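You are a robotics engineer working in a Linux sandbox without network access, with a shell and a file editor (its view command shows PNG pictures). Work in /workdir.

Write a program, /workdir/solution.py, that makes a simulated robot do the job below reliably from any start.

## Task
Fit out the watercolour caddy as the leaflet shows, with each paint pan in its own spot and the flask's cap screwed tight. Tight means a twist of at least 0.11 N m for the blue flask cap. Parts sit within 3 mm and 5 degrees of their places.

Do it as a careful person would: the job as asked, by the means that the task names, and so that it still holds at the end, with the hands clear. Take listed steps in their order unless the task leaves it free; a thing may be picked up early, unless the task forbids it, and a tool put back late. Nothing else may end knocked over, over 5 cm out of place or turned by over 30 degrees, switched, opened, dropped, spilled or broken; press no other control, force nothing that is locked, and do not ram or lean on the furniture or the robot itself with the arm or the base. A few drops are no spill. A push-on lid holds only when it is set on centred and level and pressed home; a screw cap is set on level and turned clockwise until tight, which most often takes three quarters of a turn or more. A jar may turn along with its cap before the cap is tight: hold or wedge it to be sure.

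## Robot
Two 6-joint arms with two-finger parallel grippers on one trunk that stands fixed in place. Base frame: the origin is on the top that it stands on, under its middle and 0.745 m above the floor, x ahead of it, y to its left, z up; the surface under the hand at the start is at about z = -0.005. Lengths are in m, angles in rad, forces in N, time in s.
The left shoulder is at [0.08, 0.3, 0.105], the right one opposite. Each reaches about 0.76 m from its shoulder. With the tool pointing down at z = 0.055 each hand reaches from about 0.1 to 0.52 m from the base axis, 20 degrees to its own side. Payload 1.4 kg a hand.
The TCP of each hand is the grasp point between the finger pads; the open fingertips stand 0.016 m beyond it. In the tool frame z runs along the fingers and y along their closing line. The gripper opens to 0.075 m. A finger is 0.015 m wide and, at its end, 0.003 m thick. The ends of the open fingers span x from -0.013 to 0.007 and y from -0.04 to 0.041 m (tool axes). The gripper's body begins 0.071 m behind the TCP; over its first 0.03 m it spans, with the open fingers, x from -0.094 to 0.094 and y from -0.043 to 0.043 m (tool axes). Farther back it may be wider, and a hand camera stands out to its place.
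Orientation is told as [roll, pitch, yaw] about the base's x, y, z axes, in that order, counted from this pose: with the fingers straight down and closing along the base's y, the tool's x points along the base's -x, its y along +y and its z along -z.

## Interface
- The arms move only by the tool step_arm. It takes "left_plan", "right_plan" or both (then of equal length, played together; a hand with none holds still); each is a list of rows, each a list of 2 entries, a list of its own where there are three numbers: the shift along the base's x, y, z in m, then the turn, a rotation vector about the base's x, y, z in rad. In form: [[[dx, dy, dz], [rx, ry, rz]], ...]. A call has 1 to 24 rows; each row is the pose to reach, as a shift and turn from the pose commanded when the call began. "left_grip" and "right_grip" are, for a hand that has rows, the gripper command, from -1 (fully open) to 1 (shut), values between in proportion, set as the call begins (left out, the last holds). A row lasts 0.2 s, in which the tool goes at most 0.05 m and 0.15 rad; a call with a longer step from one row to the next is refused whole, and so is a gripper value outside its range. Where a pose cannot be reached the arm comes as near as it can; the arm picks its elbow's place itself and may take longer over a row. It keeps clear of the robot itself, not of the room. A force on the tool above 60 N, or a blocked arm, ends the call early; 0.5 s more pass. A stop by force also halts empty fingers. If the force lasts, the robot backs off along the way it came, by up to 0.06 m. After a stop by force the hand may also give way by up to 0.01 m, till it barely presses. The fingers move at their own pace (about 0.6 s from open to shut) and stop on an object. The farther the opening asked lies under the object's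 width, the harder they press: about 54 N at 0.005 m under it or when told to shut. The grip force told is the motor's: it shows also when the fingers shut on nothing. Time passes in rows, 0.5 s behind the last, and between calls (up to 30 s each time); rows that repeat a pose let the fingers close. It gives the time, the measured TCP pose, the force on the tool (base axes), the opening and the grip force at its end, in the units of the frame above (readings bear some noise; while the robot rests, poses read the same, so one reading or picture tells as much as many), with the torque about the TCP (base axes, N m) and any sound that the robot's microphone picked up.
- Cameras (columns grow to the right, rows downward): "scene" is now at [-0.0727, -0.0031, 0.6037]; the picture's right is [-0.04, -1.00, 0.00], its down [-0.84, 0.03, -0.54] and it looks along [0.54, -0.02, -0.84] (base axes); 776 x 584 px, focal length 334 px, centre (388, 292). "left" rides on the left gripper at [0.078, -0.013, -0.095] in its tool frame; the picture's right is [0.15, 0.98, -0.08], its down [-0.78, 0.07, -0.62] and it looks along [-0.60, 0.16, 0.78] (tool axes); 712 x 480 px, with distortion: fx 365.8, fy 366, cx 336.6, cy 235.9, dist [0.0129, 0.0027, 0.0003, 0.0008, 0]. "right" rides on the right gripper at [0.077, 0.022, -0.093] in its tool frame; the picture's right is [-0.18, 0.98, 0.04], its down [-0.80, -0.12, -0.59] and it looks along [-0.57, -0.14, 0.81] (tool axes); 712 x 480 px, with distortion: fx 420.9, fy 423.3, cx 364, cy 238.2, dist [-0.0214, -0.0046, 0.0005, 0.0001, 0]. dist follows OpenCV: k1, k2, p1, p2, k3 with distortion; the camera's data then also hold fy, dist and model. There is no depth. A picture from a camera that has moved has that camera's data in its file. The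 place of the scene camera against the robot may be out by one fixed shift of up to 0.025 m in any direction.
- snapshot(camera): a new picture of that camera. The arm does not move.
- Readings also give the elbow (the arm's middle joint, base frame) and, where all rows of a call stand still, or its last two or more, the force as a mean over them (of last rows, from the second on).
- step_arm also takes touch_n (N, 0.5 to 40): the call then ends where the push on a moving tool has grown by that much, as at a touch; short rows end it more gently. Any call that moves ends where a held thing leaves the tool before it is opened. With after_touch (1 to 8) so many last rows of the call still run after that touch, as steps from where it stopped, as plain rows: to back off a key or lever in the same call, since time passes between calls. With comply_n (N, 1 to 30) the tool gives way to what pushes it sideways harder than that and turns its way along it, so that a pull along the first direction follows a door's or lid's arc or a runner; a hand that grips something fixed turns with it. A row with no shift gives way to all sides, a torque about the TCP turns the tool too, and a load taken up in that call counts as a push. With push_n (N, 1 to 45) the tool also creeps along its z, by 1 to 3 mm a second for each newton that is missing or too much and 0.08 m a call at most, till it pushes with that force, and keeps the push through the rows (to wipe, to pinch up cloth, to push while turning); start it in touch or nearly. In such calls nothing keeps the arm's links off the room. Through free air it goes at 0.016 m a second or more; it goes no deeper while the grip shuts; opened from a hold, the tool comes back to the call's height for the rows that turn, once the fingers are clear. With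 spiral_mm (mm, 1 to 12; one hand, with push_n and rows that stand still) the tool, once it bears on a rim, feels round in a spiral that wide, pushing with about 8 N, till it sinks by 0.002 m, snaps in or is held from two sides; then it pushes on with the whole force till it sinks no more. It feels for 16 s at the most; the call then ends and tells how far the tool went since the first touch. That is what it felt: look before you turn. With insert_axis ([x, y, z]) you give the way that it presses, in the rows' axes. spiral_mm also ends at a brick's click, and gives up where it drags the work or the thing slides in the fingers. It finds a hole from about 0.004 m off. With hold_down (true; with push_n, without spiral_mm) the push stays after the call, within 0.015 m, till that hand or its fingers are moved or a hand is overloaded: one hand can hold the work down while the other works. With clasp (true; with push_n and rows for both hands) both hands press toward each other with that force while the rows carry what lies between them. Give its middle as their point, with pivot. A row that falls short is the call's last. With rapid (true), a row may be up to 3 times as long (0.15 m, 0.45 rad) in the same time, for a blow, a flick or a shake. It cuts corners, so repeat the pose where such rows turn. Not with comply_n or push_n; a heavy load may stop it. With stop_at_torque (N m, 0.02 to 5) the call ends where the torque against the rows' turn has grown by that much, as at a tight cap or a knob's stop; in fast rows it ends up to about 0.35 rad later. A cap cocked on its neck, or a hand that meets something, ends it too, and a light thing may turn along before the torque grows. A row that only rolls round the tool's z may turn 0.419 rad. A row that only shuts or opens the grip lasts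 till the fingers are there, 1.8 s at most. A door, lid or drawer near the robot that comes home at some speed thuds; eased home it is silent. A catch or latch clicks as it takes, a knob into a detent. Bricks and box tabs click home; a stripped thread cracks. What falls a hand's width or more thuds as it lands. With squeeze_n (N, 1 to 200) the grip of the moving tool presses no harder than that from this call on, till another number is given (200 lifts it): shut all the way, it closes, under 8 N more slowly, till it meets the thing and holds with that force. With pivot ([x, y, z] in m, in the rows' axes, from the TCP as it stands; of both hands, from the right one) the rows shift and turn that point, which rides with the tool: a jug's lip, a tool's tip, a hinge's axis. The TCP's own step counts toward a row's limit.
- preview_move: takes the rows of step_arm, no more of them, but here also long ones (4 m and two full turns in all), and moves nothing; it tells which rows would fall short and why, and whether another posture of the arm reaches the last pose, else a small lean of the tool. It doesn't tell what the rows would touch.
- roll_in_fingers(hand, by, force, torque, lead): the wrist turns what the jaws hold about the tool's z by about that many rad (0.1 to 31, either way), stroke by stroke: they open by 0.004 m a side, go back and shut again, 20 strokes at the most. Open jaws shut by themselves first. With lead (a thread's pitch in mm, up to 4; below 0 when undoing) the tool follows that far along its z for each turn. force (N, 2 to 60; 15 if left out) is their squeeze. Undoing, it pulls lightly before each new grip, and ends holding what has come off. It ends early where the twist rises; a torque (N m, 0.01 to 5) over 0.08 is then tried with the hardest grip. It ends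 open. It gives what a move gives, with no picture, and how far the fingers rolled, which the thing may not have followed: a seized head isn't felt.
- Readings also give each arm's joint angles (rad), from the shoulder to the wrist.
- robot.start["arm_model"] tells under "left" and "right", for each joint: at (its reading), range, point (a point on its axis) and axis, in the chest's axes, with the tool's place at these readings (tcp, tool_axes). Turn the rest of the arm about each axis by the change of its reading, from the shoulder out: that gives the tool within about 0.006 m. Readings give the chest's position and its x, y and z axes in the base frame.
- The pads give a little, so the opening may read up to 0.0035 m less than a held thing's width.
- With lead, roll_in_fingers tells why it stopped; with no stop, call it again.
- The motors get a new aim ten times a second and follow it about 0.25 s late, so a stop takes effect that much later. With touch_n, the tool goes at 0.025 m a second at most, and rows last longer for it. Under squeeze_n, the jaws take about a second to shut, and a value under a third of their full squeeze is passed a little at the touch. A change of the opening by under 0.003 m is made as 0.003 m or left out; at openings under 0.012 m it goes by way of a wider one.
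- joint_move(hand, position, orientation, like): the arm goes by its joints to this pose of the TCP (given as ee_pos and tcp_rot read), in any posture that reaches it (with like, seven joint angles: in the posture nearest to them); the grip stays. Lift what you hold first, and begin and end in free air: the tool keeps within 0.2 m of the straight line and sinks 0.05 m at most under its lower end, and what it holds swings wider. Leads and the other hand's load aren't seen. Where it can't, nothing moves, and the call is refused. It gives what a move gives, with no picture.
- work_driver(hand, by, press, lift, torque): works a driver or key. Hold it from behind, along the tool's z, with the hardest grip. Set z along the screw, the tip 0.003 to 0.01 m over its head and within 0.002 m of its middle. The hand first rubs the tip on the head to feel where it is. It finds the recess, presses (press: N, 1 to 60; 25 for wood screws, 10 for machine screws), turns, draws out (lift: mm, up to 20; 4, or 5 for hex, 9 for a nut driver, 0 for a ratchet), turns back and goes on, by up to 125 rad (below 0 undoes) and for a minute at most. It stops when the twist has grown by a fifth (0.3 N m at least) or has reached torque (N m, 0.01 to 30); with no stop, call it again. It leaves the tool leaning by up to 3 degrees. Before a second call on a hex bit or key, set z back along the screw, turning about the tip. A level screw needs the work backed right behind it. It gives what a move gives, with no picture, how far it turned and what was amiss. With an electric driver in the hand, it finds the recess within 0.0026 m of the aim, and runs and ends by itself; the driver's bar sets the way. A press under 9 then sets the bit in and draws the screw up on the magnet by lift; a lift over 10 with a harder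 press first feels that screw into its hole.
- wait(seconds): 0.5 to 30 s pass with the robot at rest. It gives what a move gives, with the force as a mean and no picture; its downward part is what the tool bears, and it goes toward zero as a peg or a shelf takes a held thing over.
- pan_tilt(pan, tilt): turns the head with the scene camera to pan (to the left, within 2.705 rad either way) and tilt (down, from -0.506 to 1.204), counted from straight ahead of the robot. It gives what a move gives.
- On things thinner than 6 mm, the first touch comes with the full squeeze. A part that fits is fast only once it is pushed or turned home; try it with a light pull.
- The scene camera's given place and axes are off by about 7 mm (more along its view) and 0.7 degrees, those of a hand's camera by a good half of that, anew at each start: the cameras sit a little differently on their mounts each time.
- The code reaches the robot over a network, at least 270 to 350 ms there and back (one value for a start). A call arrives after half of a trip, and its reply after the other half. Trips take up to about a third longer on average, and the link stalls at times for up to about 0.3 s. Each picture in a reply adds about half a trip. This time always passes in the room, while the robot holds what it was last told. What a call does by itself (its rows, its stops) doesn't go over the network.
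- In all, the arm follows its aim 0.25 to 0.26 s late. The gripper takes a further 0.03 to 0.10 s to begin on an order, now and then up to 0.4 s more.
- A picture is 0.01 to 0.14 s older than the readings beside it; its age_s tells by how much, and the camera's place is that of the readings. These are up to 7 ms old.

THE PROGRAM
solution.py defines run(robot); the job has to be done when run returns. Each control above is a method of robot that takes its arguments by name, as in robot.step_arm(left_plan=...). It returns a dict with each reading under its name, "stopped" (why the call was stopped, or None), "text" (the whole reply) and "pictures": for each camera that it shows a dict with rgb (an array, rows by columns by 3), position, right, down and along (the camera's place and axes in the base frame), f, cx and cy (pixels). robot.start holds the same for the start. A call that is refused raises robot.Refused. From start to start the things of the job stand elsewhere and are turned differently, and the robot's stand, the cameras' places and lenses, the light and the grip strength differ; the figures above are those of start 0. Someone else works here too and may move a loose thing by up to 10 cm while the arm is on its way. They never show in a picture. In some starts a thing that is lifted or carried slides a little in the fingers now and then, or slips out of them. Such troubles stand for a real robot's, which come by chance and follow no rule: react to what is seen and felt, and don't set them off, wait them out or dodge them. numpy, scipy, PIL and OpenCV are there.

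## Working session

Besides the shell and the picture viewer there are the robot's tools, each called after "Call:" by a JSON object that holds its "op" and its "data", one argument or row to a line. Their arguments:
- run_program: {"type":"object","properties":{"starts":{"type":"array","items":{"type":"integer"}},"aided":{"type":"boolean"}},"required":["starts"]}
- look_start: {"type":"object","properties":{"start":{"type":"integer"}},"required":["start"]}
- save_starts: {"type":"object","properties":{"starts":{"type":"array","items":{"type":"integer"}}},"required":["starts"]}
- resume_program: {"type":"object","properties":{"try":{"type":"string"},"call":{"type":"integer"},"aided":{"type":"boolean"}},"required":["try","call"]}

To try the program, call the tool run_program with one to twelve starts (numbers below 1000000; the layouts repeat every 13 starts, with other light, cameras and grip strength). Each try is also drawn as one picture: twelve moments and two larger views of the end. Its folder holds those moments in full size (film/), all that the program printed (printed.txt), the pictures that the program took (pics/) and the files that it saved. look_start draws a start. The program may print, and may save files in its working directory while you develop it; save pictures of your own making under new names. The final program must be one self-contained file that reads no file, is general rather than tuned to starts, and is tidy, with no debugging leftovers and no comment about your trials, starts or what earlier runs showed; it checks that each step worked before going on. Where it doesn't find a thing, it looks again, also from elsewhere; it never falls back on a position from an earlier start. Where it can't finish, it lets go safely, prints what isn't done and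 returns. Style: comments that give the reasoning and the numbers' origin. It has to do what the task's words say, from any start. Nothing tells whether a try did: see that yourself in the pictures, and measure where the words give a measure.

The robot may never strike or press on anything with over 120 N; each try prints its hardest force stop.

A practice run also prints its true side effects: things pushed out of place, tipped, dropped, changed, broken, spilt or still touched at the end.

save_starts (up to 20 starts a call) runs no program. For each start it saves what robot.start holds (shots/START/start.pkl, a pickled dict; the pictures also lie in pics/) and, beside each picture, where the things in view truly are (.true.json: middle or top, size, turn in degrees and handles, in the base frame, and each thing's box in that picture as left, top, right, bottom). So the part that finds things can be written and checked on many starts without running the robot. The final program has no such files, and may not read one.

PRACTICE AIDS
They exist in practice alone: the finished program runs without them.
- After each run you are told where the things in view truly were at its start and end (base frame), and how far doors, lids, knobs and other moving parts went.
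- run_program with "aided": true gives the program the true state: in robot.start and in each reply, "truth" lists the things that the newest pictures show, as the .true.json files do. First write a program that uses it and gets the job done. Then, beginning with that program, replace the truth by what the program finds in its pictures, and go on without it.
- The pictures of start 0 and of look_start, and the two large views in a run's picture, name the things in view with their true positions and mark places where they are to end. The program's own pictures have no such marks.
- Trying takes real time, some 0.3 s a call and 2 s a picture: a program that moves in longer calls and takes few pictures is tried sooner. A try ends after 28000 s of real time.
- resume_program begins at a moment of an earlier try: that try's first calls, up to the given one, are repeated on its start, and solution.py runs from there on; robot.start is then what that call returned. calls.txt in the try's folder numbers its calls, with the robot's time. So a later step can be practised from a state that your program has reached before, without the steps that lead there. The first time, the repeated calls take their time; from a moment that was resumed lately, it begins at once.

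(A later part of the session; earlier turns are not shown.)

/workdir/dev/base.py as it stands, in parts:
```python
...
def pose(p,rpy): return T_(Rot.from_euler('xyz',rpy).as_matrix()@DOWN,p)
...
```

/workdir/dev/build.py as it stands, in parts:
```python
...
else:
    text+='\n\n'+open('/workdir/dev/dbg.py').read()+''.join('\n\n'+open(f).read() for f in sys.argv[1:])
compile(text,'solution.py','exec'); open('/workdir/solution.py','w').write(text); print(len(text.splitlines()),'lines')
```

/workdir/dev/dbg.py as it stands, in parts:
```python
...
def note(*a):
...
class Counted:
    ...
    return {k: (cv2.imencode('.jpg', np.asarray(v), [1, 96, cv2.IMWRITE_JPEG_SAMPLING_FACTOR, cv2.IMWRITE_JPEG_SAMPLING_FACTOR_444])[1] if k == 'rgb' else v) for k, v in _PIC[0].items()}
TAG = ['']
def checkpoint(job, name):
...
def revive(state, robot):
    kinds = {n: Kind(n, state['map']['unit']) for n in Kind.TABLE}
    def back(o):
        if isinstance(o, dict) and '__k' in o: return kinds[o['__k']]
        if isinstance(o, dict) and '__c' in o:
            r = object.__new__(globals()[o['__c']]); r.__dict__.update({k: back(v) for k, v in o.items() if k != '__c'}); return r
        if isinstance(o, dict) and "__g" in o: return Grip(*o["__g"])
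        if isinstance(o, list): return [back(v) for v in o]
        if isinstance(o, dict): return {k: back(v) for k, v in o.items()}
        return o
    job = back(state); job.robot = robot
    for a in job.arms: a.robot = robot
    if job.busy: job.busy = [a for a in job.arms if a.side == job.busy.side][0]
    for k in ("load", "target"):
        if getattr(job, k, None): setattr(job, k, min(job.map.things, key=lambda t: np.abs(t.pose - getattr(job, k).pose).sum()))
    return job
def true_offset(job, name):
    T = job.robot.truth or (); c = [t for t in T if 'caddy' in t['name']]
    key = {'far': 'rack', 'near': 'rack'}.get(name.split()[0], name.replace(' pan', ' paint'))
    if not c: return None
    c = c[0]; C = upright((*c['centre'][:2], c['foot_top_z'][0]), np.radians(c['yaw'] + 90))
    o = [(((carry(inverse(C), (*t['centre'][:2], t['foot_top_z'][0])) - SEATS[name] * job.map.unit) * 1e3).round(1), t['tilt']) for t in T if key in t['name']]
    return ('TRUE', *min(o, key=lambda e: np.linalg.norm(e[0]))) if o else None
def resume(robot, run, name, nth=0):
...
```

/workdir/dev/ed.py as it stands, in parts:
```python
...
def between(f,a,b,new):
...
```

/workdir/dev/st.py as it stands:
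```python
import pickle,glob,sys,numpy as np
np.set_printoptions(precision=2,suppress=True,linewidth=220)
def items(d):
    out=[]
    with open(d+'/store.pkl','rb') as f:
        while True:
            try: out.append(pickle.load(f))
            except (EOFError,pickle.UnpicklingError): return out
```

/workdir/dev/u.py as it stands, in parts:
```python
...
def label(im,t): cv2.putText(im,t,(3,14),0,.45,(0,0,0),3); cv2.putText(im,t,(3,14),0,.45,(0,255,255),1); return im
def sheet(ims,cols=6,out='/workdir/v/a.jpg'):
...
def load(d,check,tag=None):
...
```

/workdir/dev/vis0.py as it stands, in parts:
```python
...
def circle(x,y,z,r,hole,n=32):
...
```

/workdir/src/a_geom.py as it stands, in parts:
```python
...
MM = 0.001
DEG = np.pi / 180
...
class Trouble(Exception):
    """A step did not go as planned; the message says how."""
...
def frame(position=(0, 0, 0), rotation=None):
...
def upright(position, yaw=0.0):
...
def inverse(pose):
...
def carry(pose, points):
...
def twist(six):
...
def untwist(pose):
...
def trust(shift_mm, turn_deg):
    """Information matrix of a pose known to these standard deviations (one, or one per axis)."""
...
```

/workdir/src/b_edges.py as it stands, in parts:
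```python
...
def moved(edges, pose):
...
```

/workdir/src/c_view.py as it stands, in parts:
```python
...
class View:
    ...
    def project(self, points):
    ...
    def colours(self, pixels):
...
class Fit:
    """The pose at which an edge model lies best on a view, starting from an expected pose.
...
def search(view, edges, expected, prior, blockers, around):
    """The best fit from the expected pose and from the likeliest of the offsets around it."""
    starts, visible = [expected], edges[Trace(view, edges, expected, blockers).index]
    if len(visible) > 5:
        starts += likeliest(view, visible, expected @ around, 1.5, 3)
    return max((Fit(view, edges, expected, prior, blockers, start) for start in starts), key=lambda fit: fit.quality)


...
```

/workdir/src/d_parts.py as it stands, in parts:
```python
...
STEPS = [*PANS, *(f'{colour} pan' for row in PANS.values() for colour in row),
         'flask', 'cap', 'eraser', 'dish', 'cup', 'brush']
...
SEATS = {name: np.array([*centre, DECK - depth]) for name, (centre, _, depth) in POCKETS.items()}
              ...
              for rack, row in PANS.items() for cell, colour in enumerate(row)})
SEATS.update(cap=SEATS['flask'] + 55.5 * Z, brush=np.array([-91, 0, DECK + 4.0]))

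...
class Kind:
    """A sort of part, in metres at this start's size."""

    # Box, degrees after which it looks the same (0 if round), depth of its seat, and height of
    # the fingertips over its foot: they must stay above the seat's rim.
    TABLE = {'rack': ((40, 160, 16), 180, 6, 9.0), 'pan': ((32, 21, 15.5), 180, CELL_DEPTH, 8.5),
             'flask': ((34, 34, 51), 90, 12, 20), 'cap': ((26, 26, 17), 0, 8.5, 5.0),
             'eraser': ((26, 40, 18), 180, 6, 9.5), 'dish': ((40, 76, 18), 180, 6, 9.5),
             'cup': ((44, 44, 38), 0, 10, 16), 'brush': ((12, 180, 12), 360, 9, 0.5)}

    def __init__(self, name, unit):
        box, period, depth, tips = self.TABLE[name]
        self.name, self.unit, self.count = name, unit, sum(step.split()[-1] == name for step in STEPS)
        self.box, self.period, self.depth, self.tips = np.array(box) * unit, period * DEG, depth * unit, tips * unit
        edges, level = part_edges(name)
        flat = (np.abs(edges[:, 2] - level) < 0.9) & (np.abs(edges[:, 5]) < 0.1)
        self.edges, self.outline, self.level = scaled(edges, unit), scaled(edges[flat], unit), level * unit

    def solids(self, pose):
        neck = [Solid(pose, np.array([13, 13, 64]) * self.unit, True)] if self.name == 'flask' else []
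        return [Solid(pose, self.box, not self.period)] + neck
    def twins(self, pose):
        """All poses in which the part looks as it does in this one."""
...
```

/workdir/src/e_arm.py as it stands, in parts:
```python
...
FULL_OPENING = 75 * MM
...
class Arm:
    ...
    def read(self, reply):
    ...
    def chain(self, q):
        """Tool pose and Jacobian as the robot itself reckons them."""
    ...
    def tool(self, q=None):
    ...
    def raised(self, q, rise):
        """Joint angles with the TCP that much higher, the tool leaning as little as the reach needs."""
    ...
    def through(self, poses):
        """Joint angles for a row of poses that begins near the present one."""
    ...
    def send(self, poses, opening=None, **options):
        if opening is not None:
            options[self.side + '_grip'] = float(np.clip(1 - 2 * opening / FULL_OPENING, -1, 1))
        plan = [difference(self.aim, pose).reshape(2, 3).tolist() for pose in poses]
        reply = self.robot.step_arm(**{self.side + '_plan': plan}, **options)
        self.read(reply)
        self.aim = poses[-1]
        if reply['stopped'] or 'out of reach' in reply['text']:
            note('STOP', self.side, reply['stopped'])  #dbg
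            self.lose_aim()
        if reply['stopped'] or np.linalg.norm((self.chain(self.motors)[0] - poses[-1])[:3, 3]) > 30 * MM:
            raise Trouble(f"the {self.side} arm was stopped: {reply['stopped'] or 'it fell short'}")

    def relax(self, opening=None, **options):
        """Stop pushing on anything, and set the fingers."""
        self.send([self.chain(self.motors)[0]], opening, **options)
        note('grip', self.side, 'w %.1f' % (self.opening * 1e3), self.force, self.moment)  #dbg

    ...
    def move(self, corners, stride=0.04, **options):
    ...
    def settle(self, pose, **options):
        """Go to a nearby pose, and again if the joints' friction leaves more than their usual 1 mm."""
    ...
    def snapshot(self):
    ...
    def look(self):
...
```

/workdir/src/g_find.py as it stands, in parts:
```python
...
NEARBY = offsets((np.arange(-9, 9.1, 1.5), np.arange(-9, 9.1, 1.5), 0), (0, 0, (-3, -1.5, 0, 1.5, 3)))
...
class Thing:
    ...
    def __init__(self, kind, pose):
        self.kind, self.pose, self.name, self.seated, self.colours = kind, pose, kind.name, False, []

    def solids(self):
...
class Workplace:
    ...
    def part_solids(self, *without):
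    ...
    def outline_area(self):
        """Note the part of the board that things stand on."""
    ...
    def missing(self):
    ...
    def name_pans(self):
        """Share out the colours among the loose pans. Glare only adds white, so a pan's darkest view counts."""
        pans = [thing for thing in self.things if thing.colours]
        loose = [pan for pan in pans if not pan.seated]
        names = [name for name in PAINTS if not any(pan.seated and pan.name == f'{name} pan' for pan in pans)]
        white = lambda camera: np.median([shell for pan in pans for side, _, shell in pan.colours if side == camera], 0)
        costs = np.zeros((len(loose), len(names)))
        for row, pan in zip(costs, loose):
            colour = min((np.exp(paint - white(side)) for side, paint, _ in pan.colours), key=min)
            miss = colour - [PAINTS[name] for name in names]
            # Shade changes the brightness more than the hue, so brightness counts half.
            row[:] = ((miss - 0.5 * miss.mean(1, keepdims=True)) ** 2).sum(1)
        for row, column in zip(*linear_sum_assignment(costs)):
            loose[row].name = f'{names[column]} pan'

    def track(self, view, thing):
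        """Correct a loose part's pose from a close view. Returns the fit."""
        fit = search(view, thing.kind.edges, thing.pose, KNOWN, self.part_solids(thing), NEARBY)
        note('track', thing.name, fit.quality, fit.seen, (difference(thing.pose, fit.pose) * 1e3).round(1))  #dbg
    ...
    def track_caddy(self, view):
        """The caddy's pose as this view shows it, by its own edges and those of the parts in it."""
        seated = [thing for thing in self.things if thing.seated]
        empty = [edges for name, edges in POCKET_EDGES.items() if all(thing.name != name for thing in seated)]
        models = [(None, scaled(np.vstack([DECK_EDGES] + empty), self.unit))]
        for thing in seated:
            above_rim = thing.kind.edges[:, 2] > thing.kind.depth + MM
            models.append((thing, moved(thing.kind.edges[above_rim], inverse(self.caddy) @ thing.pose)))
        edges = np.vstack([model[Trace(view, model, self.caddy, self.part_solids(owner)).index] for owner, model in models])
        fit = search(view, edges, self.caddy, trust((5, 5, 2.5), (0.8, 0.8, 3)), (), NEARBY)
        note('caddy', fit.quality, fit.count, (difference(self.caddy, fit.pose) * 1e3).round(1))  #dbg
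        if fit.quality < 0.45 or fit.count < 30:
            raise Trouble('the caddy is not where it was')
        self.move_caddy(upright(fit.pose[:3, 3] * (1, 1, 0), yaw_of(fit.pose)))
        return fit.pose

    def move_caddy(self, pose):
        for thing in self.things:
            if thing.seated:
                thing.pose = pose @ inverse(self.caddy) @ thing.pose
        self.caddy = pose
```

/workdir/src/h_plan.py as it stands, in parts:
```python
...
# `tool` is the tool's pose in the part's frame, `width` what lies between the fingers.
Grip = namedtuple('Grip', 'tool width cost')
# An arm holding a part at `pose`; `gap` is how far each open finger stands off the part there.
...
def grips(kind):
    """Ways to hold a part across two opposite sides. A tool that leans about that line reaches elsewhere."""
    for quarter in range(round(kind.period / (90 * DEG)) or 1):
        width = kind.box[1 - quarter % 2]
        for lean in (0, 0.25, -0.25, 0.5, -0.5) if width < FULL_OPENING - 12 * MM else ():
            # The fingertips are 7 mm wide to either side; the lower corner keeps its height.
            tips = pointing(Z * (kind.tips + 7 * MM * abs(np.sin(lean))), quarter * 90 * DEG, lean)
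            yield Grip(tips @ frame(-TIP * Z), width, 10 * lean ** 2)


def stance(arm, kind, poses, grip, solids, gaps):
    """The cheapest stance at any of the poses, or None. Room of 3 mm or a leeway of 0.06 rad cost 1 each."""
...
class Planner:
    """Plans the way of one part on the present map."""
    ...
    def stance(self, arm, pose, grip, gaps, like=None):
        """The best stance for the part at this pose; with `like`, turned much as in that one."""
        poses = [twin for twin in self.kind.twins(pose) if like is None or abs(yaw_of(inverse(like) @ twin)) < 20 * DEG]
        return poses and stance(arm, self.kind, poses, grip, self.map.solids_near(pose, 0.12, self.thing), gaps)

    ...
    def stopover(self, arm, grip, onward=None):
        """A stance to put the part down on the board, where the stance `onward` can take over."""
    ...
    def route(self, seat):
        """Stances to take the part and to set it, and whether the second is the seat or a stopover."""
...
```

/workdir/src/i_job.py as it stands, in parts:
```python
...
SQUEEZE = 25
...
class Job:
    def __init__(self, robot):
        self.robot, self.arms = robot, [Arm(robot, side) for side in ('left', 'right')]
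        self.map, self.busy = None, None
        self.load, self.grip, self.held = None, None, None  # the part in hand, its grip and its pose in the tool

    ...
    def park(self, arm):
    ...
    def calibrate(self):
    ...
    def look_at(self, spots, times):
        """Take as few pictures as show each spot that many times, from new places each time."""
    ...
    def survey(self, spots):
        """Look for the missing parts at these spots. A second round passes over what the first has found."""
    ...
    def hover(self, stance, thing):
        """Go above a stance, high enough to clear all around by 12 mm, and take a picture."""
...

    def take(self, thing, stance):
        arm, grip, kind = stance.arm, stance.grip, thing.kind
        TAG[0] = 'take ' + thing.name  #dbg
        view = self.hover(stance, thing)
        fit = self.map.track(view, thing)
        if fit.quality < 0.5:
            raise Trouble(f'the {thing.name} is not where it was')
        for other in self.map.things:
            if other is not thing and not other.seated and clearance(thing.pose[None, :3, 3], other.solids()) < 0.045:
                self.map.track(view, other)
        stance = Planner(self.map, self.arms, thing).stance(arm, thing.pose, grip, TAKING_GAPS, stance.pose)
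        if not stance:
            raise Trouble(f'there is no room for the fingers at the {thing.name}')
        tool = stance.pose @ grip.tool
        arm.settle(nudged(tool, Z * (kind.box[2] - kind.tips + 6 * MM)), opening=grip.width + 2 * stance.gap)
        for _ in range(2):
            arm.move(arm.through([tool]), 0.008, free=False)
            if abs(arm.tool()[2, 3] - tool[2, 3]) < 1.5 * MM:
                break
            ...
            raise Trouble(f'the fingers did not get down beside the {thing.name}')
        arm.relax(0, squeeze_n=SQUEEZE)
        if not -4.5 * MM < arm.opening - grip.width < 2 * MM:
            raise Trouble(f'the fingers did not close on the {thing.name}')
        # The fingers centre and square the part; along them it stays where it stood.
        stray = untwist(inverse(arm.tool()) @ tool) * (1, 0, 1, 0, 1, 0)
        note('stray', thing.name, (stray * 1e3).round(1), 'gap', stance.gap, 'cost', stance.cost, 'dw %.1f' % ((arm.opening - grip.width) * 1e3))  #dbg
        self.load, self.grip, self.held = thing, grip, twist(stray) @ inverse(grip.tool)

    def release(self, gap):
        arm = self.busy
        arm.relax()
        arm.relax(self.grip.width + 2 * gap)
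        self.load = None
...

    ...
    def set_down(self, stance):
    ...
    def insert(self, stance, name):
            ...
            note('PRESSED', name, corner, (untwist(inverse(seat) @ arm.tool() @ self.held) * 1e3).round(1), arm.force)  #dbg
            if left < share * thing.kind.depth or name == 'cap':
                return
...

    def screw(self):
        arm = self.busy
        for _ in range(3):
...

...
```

```bash
cd /workdir && cp -r src src_ctx4 && python3 - <<'E'
import sys; sys.path.insert(0,'/workdir/dev'); from ed import *
sub('d_parts.py',"'cap': ((26, 26, 17), 0, 8.5, 5.0)","'cap': ((26, 26, 17), 0, 12.6, 5.0)")
sub('d_parts.py',"SEATS['flask'] + 55.5 * Z","SEATS['flask'] + 51.3 * Z")
sub('e_arm.py',"""        self.send([self.chain(self.motors)[0]], opening, **options)
""","""        self.send([self.chain(self.motors)[0]])
        self.send([self.aim], opening, **options)  # only a row that stands still waits for the fingers
""")
sub('e_arm.py',"def relax(self, opening=None, **options):","def relax(self, opening, **options):")
sub('e_arm.py',"""        reply = self.robot.step_arm(**{self.side + '_plan': plan}, **options)
""","""        try:
            reply = self.robot.step_arm(**{self.side + '_plan': plan}, **options)
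        except self.robot.Refused as reason:
            raise Trouble(f'a move of the {self.side} arm was refused: {reason}')
""")
sub('c_view.py',"""    return max((Fit(view, edges, expected, prior, blockers, start) for start in starts), key=lambda fit: fit.quality)""",
"""    fits = [Fit(view, edges, expected, prior, blockers, start) for start in starts]
    # Another start has to do clearly better than the expected one.
    return max(fits, key=lambda fit: fit.quality + 0.04 * (fit is fits[0]))""")
sub('h_plan.py',"Grip = namedtuple('Grip', 'tool width cost')","Grip = namedtuple('Grip', 'tool width cost label')")
sub('h_plan.py',"width, 10 * lean ** 2)","width, 10 * lean ** 2, (quarter, lean))")
sub('h_plan.py',"""        poses = [twin for twin in self.kind.twins(pose) if""","""        grip = grip._replace(cost=grip.cost + self.thing.failures.count((arm.side, grip.label)))
        poses = [twin for twin in self.kind.twins(pose) if""")
sub('g_find.py',"""        self.kind, self.pose, self.name, self.seated, self.colours = kind, pose, kind.name, False, []
""","""        self.kind, self.pose, self.name, self.seated = kind, pose, kind.name, False
        self.colours, self.doubtful = [], False  # a pan's paint as seen, and whether it belies the name
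        self.failures = []  # the arms and grips with which handling it went wrong
""")
sub('g_find.py',"""            loose[row].name = f'{names[column]} pan'
""","""            loose[row].name = f'{names[column]} pan'
            # The two paints that are most alike lie 0.04 apart.
            loose[row].doubtful = costs[row, column] - costs[row].min() > 0.02
            loose[row].cost = costs[row, column], np.sort(np.r_[costs[row], 9])[:2]  #dbg
""")
sub('g_find.py',"""    def move_caddy(self, pose):""","""    def sits(self, view, caddy, thing):
        \"\"\"Whether a view with the caddy at that pose shows the part in its seat; None if it cannot tell.

        A part that is caught on its pocket's rim shows at least 2.8 mm off.
        \"\"\"
        seat = caddy @ frame(SEATS[thing.name] * self.unit)
        fit = search(view, thing.kind.seated_edges, seat, trust((4, 4, 1), (1, 1, 3)), self.part_solids(thing), NEARBY)
        off = untwist(inverse(seat) @ fit.pose)
        note('SEATED', thing.name, fit.quality, fit.seen, (off * 1e3).round(1), true_offset(JOB[0], thing.name))  #dbg
        if fit.seen > 0.3:
            return fit.quality > 0.45 and np.linalg.norm(off[:3]) < 2.6 * MM and np.linalg.norm(off[3:]) < 4 * DEG

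    def move_caddy(self, pose):""")
sub('g_find.py',"""            above_rim = thing.kind.edges[:, 2] > thing.kind.depth + MM
            models.append((thing, moved(thing.kind.edges[above_rim], inverse(self.caddy) @ thing.pose)))
""","""            models.append((thing, moved(thing.kind.seated_edges, inverse(self.caddy) @ thing.pose)))
""")
sub('d_parts.py',"""level * unit

""","""level * unit
        self.seated_edges = self.edges if name in ('cap', 'brush') else self.edges[edges[:, 2] > depth + 1]

""")
between('i_job.py',"    def screw(self):",None,'''    def screw(self, cap):
        """Turn the cap clockwise, stroke by stroke, until the wrist feels it tight.

        The twist reads right to 0.03 N m, so 0.2 is safely more than the 0.11 asked for. The grip
        begins light, so that the fingers slip on the cap before the caddy turns or the thread strips.
        """
        stroke = Planner(self.map, self.arms, cap).stroke()
        arm, self.grip = stroke[0].arm, stroke[0].grip
        TAG[0] = 'screw'  #dbg
        note('STROKE', arm.side, self.grip.label, len(stroke))  #dbg
        centre = carry(self.map.track_caddy(self.hover(stroke[0], cap)), SEATS['cap'] * self.map.unit)
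        # The cap sinks by 3.5 mm on its thread; the soft arm follows it from a command below that.
        back, forth = ([frame(centre + Z * height * MM, each.pose[:3, :3]) @ self.grip.tool for each in stroke]
                       for height in (2, -2))
        squeeze, wide = 14, self.grip.width + 2 * stroke[0].gap
        for _ in range(300 // len(stroke)):  # 30 rad, more than twice the thread
            arm.settle(back[0], opening=wide)
            self.shut(cap, squeeze)
            for part in np.array_split(forth[1:], len(forth) // 4):
                arm.move(arm.through(part), free=False, squeeze_n=squeeze)
                note('TURN', squeeze, arm.moment)  #dbg
                if arm.moment[2] > 0.2:
                    print(f'The cap is tight at {arm.moment[2]:.2f} N m.')
                    return self.release(stroke[0].gap)
                squeeze += 5 * (arm.moment[2] > 0.09)
            arm.relax(wide)
            arm.move(arm.through(back[::-1]))
        raise Trouble('the cap does not get tight')

    def check(self, thing):
        """Make sure by eye that the part just left is in its seat; if in doubt, from more places."""
        TAG[0] = 'check ' + thing.name  #dbg
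        self.busy.relax(FULL_OPENING)
        view = self.busy.look()
        if not self.map.sits(view, self.map.track_caddy(view), thing) and self.inspect([thing]):
            raise Trouble(f'the {thing.name} does not sit in its place')

    def inspect(self, things):
        """Those of the seated parts that most of several new views show out of place."""
        votes = np.zeros(len(things))
        for view in self.look_at(np.array([thing.pose[:3, 3] * (1, 1, 0) for thing in things]), 3):
            caddy = self.map.track_caddy(view)
            votes += [{True: 1, False: -1, None: 0}[self.map.sits(view, caddy, thing)] for thing in things]
        note('VOTES', votes)  #dbg
        return [thing for thing, vote in zip(things, votes) if vote < 0]

    # -------------------------------------------------- the steps

    def loose(self, name):
        """The loose part for a seat, or None. Of two racks, the nearer."""
        return min((thing for thing in self.map.things if not thing.seated and thing.name in (name, name.split()[-1])
                    and thing.name != 'pan' and not thing.doubtful),
                   key=lambda thing: np.linalg.norm(thing.pose[:3, 3] - self.map.seat(name)[:3, 3]), default=None)

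    def fit_in(self, name):
        self.target = thing = self.loose(name)
        if thing is None:
            raise Trouble(f'the {name} is not to be seen')
        for _ in range(3):
            take, put, final = Planner(self.map, self.arms, thing).route(self.map.seat(name))
            note('ROUTE', name, take.arm.side, final, take.cost, put.cost, take.grip.label)  #dbg
            self.take(thing, take)
            if final:
                self.insert(put, name)
                self.release(put.gap)
                thing.pose, thing.name, thing.seated = self.map.seat(name), name, True
                if name == 'cap':
                    self.screw(thing)
                return self.check(thing)
            self.set_down(put)
        raise Trouble(f'the {name} does not get nearer to its seat')

    def let_go(self):
        """Put down on free board what is in the hand, and lift the hand clear."""
        arm = self.busy
        if self.load and arm.opening > self.grip.width - 4.5 * MM:
            arm.relax(0)
            if arm.opening > self.grip.width - 4.5 * MM:
                return self.set_down(Planner(self.map, self.arms, self.load).stopover(arm, self.grip))
        if self.load:
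            self.load.pose = upright(arm.tool()[:3, 3] * (1, 1, 0))
        self.load = None
        if arm:
            arm.relax(arm.opening + 5 * MM)
            arm.move([arm.raised(arm.q, rise * (0.1 - arm.tool()[2, 3])) for rise in (0.3, 1)], 0.015)

    def recover(self, thorough):
        """Empty the hand and find the part again: nearby, or with all other loose parts anew."""
        thing = self.target
        if thing and self.busy and self.grip:
            thing.failures.append((self.busy.side, self.grip.label))
        self.let_go()
        spots = self.map.spots()
        if thing in self.map.things:
            self.map.things.remove(thing)
            where = thing.pose[:3, 3] * (1, 1, 0)
            self.survey(np.vstack([where, spots[np.linalg.norm(spots - where, axis=1) < 0.12]]))
        if thorough or thing is None or self.map.missing():
            self.map.things = [thing for thing in self.map.things if thing.seated]
            self.survey(spots)

    def step(self, name):
        for attempt in range(4):
            try:
                if attempt:
                    self.recover(attempt > 1)
                return self.fit_in(name)
            except Trouble as trouble:
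                print(f'While fitting the {name}: {trouble}.')
                note('TROUBLE', trouble); checkpoint(self, 'trouble')  #dbg
        raise Trouble(f'the {name} could not be fitted')
''')
sub('i_job.py',"""        arm.relax(0, squeeze_n=SQUEEZE)
        if not -4.5 * MM < arm.opening - grip.width < 2 * MM:
            raise Trouble(f'the fingers did not close on the {thing.name}')
""","""        self.shut(thing, SQUEEZE)
""")
sub('i_job.py',"""    def take(self, thing, stance):
        arm, grip, kind = stance.arm, stance.grip, thing.kind
""","""    def shut(self, thing, squeeze):
        self.busy.relax(0, squeeze_n=squeeze)
        if not -4.5 * MM < self.busy.opening - self.grip.width < 2 * MM:
            raise Trouble(f'the fingers did not close on the {thing.name}')

    def take(self, thing, stance):
        arm, grip, kind, name = stance.arm, stance.grip, thing.kind, thing.name
        self.grip = grip
""")
sub('i_job.py',"""            raise Trouble(f'the {thing.name} is not where it was')
""","""            raise Trouble(f'the {name} is not where it was')
        self.map.name_pans()
        note('COLOUR', name, getattr(thing, 'cost', None))  #dbg
        if thing.name != name or thing.doubtful:
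            raise Trouble(f'from close by, that is not the {name}')
""")
sub('i_job.py',"self.load, self.grip, self.held = thing, grip, twist(stray)","self.load, self.held = thing, twist(stray)")
sub('i_job.py',"""        arm.relax()
        arm.relax(self.grip.width + 2 * gap)""","""        arm.relax(self.grip.width + 2 * gap)""")
sub('i_job.py',"if left < share * thing.kind.depth or name == 'cap':","if left < share * thing.kind.depth:")
sub('i_job.py',"self.map, self.busy = None, None","self.map, self.busy, self.target = None, None, None\n        JOB[0] = self  #dbg")
s=open('dev/dbg.py').read()
s=s.replace("TAG = ['']","TAG = ['']; JOB = [None]").replace("    job = back(state); job.robot = robot\n","    job = back(state); job.robot = robot; JOB[0] = job\n").replace("T = job.robot.truth or ()","T = (job.robot and job.robot.truth) or ()").replace("'near': 'rack'}","'near': 'rack', 'flask': 'water flask'}")
s=s.replace("if getattr(job, k, None): setattr","if getattr(job, k, None) and job.map.things: setattr")
open('dev/dbg.py','w').write(s)
E
cat > dev/x3.py <<'E'
def run(robot):
    cv2.setNumThreads(1)
    job = Job(Counted(robot)); job.calibrate(); checkpoint(job, 'calib')
    job.robot.pan_tilt(pan=2.0, tilt=0.0); job.robot.snapshot(camera='scene')
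    job.survey(job.map.spots()); job.map.outline_area(); checkpoint(job, 'survey')
    if job.map.missing(): print('missing', [k.name for k in job.map.missing()])
    go(job, STEPS)
def go(job, steps):
    try:
        for name in steps:
            job.step(name); checkpoint(job, name)
        TAG[0] = 'final'
        print('bad', [t.name for t in job.inspect(job.map.things)])
    except Trouble as e:
        print('END', e); job.let_go()
    job.park(job.busy)
E
cat > dev/x5.py <<'E'
def run(robot):
    job = resume(robot, '015_start52', 'flask')
    for t in job.map.things: t.failures = []; t.doubtful = False
    job.robot.pan_tilt(pan=2.0, tilt=0.0); job.robot.snapshot(camera='scene')
    go(job, STEPS[-5:])
E
sed -i 's/return Grip(\*o\["__g"\])/return Grip(*(o["__g"] + (0,))[:4])/' dev/dbg.py
python3 dev/build.py dev/x3.py dev/x5.py
```

```text
1652 lines
```

Call:
{"op": "resume_program", "data": {
  "try": "015_start52",
  "call": 476,
  "aided": true
}}

```text
start 52: the program ran to its end; ended at 1485 s after 226 calls; force stops 0; side effects: none; picture: runs/021_start52/film.png
truly, at the start (base frame, m): walnut watercolour caddy middle [0.305, 0.12, 0.024], turned -97.0 degrees; black pan rack middle [0.453, 0.102, 0.015], turned 83.0 degrees; black pan rack middle [0.409, -0.26, 0.015], turned 83.0 degrees; yellow paint pan middle [0.245, -0.165, 0.015], turned -11.0 degrees; orange paint pan middle [0.41, 0.376, 0.015], turned 71.0 degrees; red paint pan middle [0.336, 0.383, 0.015], turned 143.0 degrees; pink paint pan middle [0.347, -0.268, 0.015], turned -104.0 degrees; purple paint pan middle [0.299, -0.222, 0.015], turned 65.0 degrees; blue paint pan middle [0.289, 0.304, 0.015], turned -61.0 degrees; teal paint pan middle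 [0.355, 0.334, 0.015], turned 69.0 degrees; green paint pan middle [0.301, -0.181, 0.015], turned -101.0 degrees; beige paint pan middle [0.284, 0.4, 0.015], turned -34.0 degrees; brown paint pan middle [0.407, 0.331, 0.015], turned -109.0 degrees; grey paint pan middle [0.245, -0.22, 0.015], turned -29.0 degrees; black paint pan middle [0.365, -0.184, 0.015], turned 65.0 degrees; square water flask middle [0.337, -0.334, 0.04], turned -154.0 degrees
truly, at the end (base frame, m): walnut watercolour caddy middle [0.305, 0.12, 0.024], turned -97.0 degrees; black pan rack middle [0.385, 0.157, 0.029], turned 83.0 degrees; black pan rack middle [0.326, 0.165, 0.029], turned -97.0 degrees; yellow paint pan middle [0.393, 0.224, 0.04], turned 83.0 degrees; orange paint pan middle [0.39, 0.198, 0.04], turned 83.0 degrees; red paint pan middle [0.387, 0.171, 0.04], turned -97.0 degrees; pink paint pan middle [0.383, 0.144, 0.04], turned 83.0 degrees; purple paint pan middle [0.38, 0.117, 0.04], turned -97.0 degrees; blue paint pan middle [0.377, 0.091, 0.04], turned -97.0 degrees; teal paint pan middle [0.334, 0.231, 0.04], turned 83.0 degrees; green paint pan middle [0.33, 0.204, 0.04], turned 83.0 degrees; beige paint pan middle [0.327, 0.178, 0.04], turned 83.0 degrees; brown paint pan middle [0.324, 0.151, 0.04], turned 83.0 degrees; grey paint pan middle [0.321, 0.125, 0.04], turned -97.0 degrees; black paint pan middle [0.317, 0.098, 0.04], turned 83.0 degrees; square water flask middle [0.361, 0.015, 0.047], turned -98.0 degrees
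The cap is tight at 0.31 N m.
While fitting the dish: the dish is not where it was.
bad []
```

```bash
cd /workdir && grep -E "ROUTE|STROKE|PRESSED|SEATED|TEXT|TROUBLE|STOP|VOTES|held|stray|guess" runs/021_start52/notes.txt | cut -c1-200 | head -70; grep TURN runs/021_start52/notes.txt | tail -4
```

```text
[478] ROUTE cap right True 0.976 1.416 (0, 0.25)
[484] stray cap [-0.3 -0.  -0.3  0.   1.6 -0. ] gap 0.006 cost 0.975 dw -0.7
[486] held cap 0.962 0.618 [ 0.7  0.1 -1.4 -4.1 36.5  0.9]
[488] held cap 0.955 0.618 [ 0.1 -0.1 -0.2 -2.7  5.   0.9]
[489] PRESSED cap (0, 0) [-0.7  0.5  1.4 -1.  -1.5  0.7] [0.1 0.3 3. ]
[492] STROKE left (0, 0.25) 27
[572] SEATED cap 0.824 1.0 [ 1.4  0.5 -1.   6.2 10.2  3.5] None
[572] ROUTE eraser right True 0.965 1.717 (0, 0.25)
[579] stray eraser [ 0.2 -0.   0.3  0.  -0.8  0. ] gap 0.006 cost 0.966 dw -1.6
[582] held eraser 0.765 0.714 [-1.5  0.4  1.3  0.7 36.  -3. ]
[584] held eraser 0.808 0.714 [ 0.1  0.1 -0.5  0.5 12.  -4.6]
[586] PRESSED eraser (-1, 1) [-1.1  0.6  1.2  0.5 -7.  -0.5] [1.  1.  1.3]
[592] SEATED eraser 0.824 1.0 [ -0.3   0.1   0.8  -9.6  13.6 -17.6] None
[592] ROUTE dish right False 0.813 0.703 (1, 0)
[599] stray dish [-0.6  0.   0.7  0.   4.7 -0. ] gap 0.006 cost 1.14 dw -0.3
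[601] held dish 0.654 0.826 [ 0.4  0.1 -0.4  4.6  2.7 -3.9]
[605] ROUTE dish left True 0.558 0.736 (1, 0)
[609] TROUBLE the dish is not where it was
[622] guess dish 0.891 [0.921 0.88  0.873 0.85 ] free TAKEN [ -11.7 -264.5    1. ] 74
[622] ROUTE dish left True 1.199 1.351 (1, 0.25)
[633] stray dish [-1.1 -0.  -1.5  0.  -4.1 -0. ] gap 0.006 cost 1.239 dw -0.3
[635] held dish 0.861 0.808 [ 1.3  0.2 -1.3 12.  -1.4 -0.7]
[637] held dish 0.908 0.808 [ 0.   0.  -0.   1.5 -0.1 -0.4]
[638] PRESSED dish (1, 1) [-0.4  0.1  0.1  5.2 -1.   1.2] [0.7 2.1 4.6]
[644] SEATED dish 0.969 0.994 [ 0.1 -0.6 -0.3 -7.4 -0.6 -2.6] None
[644] ROUTE cup right True 0.414 0.788 (0, 0)
[653] stray cup [-1.2 -0.  -1.4  0.  -5.6 -0. ] gap 0.006 cost 0.412 dw -0.8
[656] held cup 0.811 0.673 [ 0.   0.1 -0.   2.9 18.3 -0.1]
[658] held cup 0.857 0.673 [-0.1 -0.   0.1  2.5 -1.6 -0.1]
[659] PRESSED cup (1, 1) [-1.6 -0.5  0.1 -3.4  8.7 -1.5] [-0.5 -1.   1.3]
[665] SEATED cup 0.937 1.0 [ 0.1 -0.   0.2 -2.3 -4.9 -1.6] None
[665] ROUTE brush left True 0.641 0.737 (3, 0)
[675] stray brush [-0.1  0.  -1.3 -0.  -0.4  0. ] gap 0.006 cost 0.609 dw -0.8
[678] held brush 0.948 0.34 [ 0.9  0.1 -1.4  0.2 30.2  0.9]
[680] held brush 0.92 0.34 [-0.   0.1  0.  -0.1  1.1 -1.1]
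[681] PRESSED brush (0, 0) [ 0.3 -0.2  2.1 -1.1  0.3  1. ] [-0.1 -1.3  4.1]
[687] SEATED brush 0.661 0.743 [-0.   1.4 -1.4  9.3 -1.2  3. ] ('TRUE', array([ 0.6,  2.7, -4.7]), 93)
[700] SEATED cap 0.888 1.0 [-0.3 -0.3 -0.1  6.3  2.2  2.3] None
[700] SEATED far rack 0.695 0.279 [ 1.   0.4 -0.7  0.   0.4 -0.3] ('TRUE', array([ 0.7,  0.3, -0.4]), 0)
[700] SEATED brush 0.325 0.105 [3.1 1.2 0.  2.4 0.2 5.8] None
[700] SEATED red pan 0.915 0.567 [ 0.5 -0.2  0.  -2.3 13.  -9.5] ('TRUE', array([ 1. ,  1. , -0.7]), 0)
[700] SEATED near rack 0.417 0.512 [-0.5  0.3 -0.1 -8.6  2.9 -8.6] ('TRUE', array([-0.1,  1. , -0.4]), 0)
[700] SEATED teal pan 0.973 1.0 [ 0.3  0.1 -0.3  0.2  4.3  5.7] ('TRUE', array([-0.2,  0.5, -0.7]), 0)
[700] SEATED green pan 0.979 1.0 [-0.1 -0.1  0.1  3.9  4.2  0.5] ('TRUE', array([-0.9,  0. , -0.7]), 0)
[700] SEATED beige pan 0.989 1.0 [-0.9  0.4  0.5  0.7  7.8  0.7] ('TRUE', array([-0.7,  0.7, -0.7]), 0)
[700] SEATED brown pan 0.946 1.0 [-0.   0.2 -0.  -0.2  4.9 -3. ] ('TRUE', array([-0.4,  0.3, -0.7]), 0)
[700] SEATED purple pan 0.798 1.0 [  0.4  -0.5  -0.1  -2.8  10.5 -14.1] ('TRUE', array([ 0.6,  0.2, -0.7]), 0)
[700] SEATED blue pan 0.806 1.0 [ 0.3  0.1 -0.  -0.2  7.1 -5.7] ('TRUE', array([ 0.8,  0.8, -0.7]), 0)
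[700] SEATED eraser 0.824 1.0 [-0.1 -0.   0.1 -3.5  7.8 -8.2] None
[700] SEATED black pan 0.791 1.0 [ 0.1  0.1 -0.7  7.1  4.9 -8.3] ('TRUE', array([-0.9,  0.4, -0.7]), 0)
[700] SEATED orange pan 0.881 1.0 [ 0.9  0.4 -0.3 -3.7 14.9 -1.1] ('TRUE', array([ 0.7,  1.4, -0.7]), 0)
[700] SEATED cup 0.953 0.684 [-0.  -0.   0.1 -0.8  4.7 -1.1] None
[700] SEATED grey pan 0.789 1.0 [ -0.3  -0.1  -0.3  -1.    2.7 -11.6] ('TRUE', array([-0.2,  0.9, -0.7]), 0)
[700] SEATED yellow pan 0.709 1.0 [  1.2   0.5  -0.5  -5.8  13.1 -11.2] ('TRUE', array([ 0.5,  0.8, -0.7]), 0)
[700] SEATED pink pan 0.688 0.593 [ 0.9 -0.4 -0.1  3.1  7.1 -3.3] ('TRUE', array([ 0.3,  0.5, -0.7]), 0)
[700] SEATED flask 0.864 0.364 [ -3.1   1.6  -0.   21.3 -26.2  -4.7] ('TRUE', array([ 0.5,  0.7, -1.2]), 0)
[700] SEATED dish 0.991 0.526 [-0.5 -0.6  0.9  7.5 14.   4.2] None
[700] SEATED cap 0.867 1.0 [ 0.1 -0.1 -0.  15.8 21.1  2.5] None
[700] SEATED far rack 0.602 0.312 [ 0.7 -1.5 -0.9  0.9  0.8  1.4] ('TRUE', array([ 0.7,  0.3, -0.4]), 0)
[700] SEATED brush 0.626 0.118 [ -1.    0.9  -0.   -1.   -0.2 -24.8] None
[700] SEATED red pan 0.889 1.0 [ 0.4  0.2 -0.6 -2.4 26.3 14.2] ('TRUE', array([ 1. ,  1. , -0.7]), 0)
[700] SEATED near rack 0.571 0.434 [-0.3 -1.2 -0.3 15.5 12.6  7.3] ('TRUE', array([-0.1,  1. , -0.4]), 0)
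[700] SEATED teal pan 0.93 0.966 [  0.1  -0.   -0.   -7.7  -3.3 -15.2] ('TRUE', array([-0.2,  0.5, -0.7]), 0)
[700] SEATED green pan 0.878 0.644 [ 0.1  0.2  0.   3.3 -3.2 -4.7] ('TRUE', array([-0.9,  0. , -0.7]), 0)
[700] SEATED beige pan 0.968 1.0 [-0.1  0.6 -0.1  0.4  1.   4.3] ('TRUE', array([-0.7,  0.7, -0.7]), 0)
[700] SEATED brown pan 0.837 1.0 [0.2 0.3 0.  2.6 0.8 9.5] ('TRUE', array([-0.4,  0.3, -0.7]), 0)
[700] SEATED purple pan 0.924 1.0 [ 0.6 -0.1 -0.8 -1.9 25.6 12.8] ('TRUE', array([ 0.6,  0.2, -0.7]), 0)
[700] SEATED blue pan 0.991 1.0 [ 0.3  0.2 -0.5 -1.3 25.   2.8] ('TRUE', array([ 0.8,  0.8, -0.7]), 0)
[700] SEATED eraser 0.991 0.321 [ 0.5 -0.1  0.  -0.6  0.7  1.4] None
[700] SEATED black pan 0.981 1.0 [-0.2  0.1  0.1 -2.1  1.4  3.2] ('TRUE', array([-0.9,  0.4, -0.7]), 0)
[556] TURN 14 [ 0.01 -0.05  0.04]
[557] TURN 14 [ 0.02 -0.02  0.04]
[558] TURN 14 [-0.02 -0.06  0.12]
[566] TURN 19 [ 0.   -0.05  0.31]
```

```bash
cd /workdir && cat > /tmp/c.py <<'E'
import sys; sys.path.insert(0,'/workdir/dev')
from u import *
d='/workdir/runs/'+sys.argv[1]
job,vs=load(d,'brush',lambda it: it[3] in ('take brush','insert brush','check brush','final'))
k=job.map.kinds['brush']
ims=[]
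for v in vs[:6]:
    print(v.call,v.tag,[t for t in v.truth if 'brush' in t['name']])
    im=v.image[:,:,::-1].astype(np.uint8).copy()
    ims.append(label(np.ascontiguousarray(im[::-1,::-1]),f'{v.call} {v.tag}'))
sheet(ims,2)
E
python3 /tmp/c.py 021_start52 | cut -c1-600 | head
```

```text
668 take brush [{'name': 'red wash brush', 'centre': [0.481, 0.32, 0.02], 'size': [0.012, 0.012, 0.186], 'yaw': -7.0, 'tilt': 90, 'foot_top_z': [0.013, 0.028]}]
678 insert brush [{'name': 'red wash brush', 'centre': [0.212, 0.136, 0.068], 'size': [0.012, 0.012, 0.186], 'yaw': 172.0, 'tilt': 90, 'foot_top_z': [0.06, 0.075]}]
680 insert brush [{'name': 'red wash brush', 'centre': [0.212, 0.135, 0.052], 'size': [0.012, 0.012, 0.186], 'yaw': -174.0, 'tilt': 88, 'foot_top_z': [0.042, 0.062]}]
687 check brush [{'name': 'red wash brush', 'centre': [0.213, 0.134, 0.04], 'size': [0.012, 0.012, 0.186], 'yaw': 153.0, 'tilt': 93, 'foot_top_z': [0.027, 0.052]}]
689 final []
691 final []
```

View /workdir/v/a.jpg

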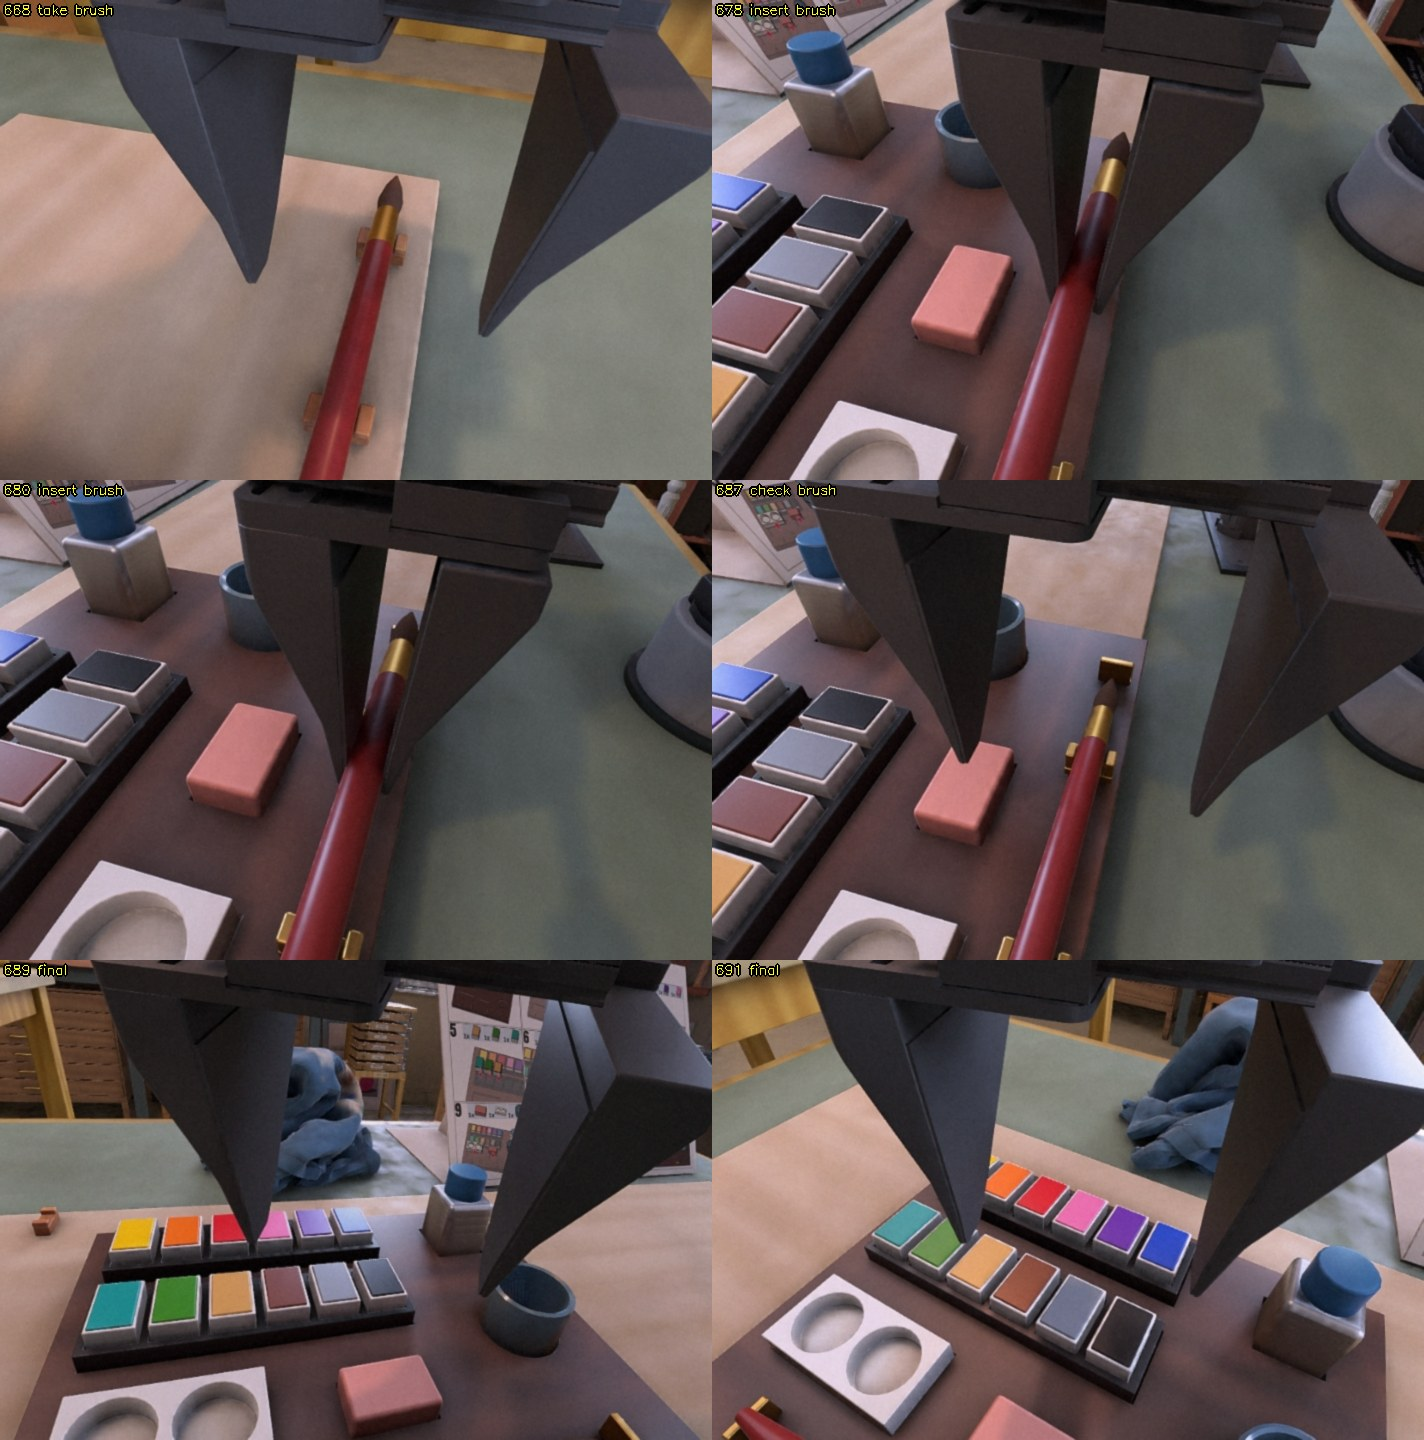

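```bash
cd /workdir && cat > dev/t28.py <<'E'
from u import *
import u; u.note=lambda *a:0
ims=[]
job,vs=load('/workdir/runs/015_start52','survey','survey')
_,v2=load('/workdir/runs/021_start52','cup','take brush')
b=[t for t in job.map.things if t.name=='brush'][0]; U=job.map.unit
print(U, b.pose[:3,3])
for v in vs+v2:
    p=b.pose.copy(); p[2,3]=0.0068
    f=Fit(v,b.kind.edges,p,trust((5,5,.3),(.1,.1,3)),reaches=(12,8,5,3,2))
    if f.seen<0.5: continue
    print(v.call,f.quality,f.seen,f.pose[:3,3]*1e3)
    eye=carry(inverse(f.pose),v.pose[:3,3]); n=np.cross(Y,eye); n/=np.linalg.norm(n)
    ys=np.arange(-100,100,1/7); rs=np.arange(-10,10,1/7)
    P=(ys[None,:,None]*Y+rs[:,None,None]*n)*U
    im=v.colours(v.project(carry(f.pose,P)))[:,:,::-1]; im=np.ascontiguousarray(np.clip(im*1.3,0,255).astype(np.uint8))
    for y in range(-90,91,10):
        for r in (-6,6): cv2.circle(im,(int((y+100)*7),int((r+10)*7)),1,(0,255,0),-1)
        cv2.putText(im,str(y),(int((y+100)*7)-8,138),0,.35,(0,0,0),1)
    ims.append(label(im,f'{v.call} {(eye*1e3).round()}'))
sheet(ims,1)
E
python3 dev/t28.py | head -20
```

```text
0.0010289206306524092 [0.5  0.34 0.01]
81 0.8244374990463257 0.7631578947368421 [495.35 336.73   6.7 ]
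83 0.9464499354362488 0.6842105263157895 [496.73 336.14   6.8 ]
85 0.8675373196601868 0.5197368421052632 [497.53 335.41   6.73]
87 0.8637056350708008 0.7417218543046358 [498.9  335.17   6.77]
93 0.8214106559753418 1.0 [497.03 333.72   6.68]
104 0.7534223794937134 0.7763157894736842 [497.43 335.05   6.74]
106 0.711408793926239 1.0 [496.69 334.09   6.67]
108 0.7579989433288574 0.5263157894736842 [496.22 335.28   6.76]
668 0.8963141441345215 0.756578947368421 [495.29 337.16   6.72]
```

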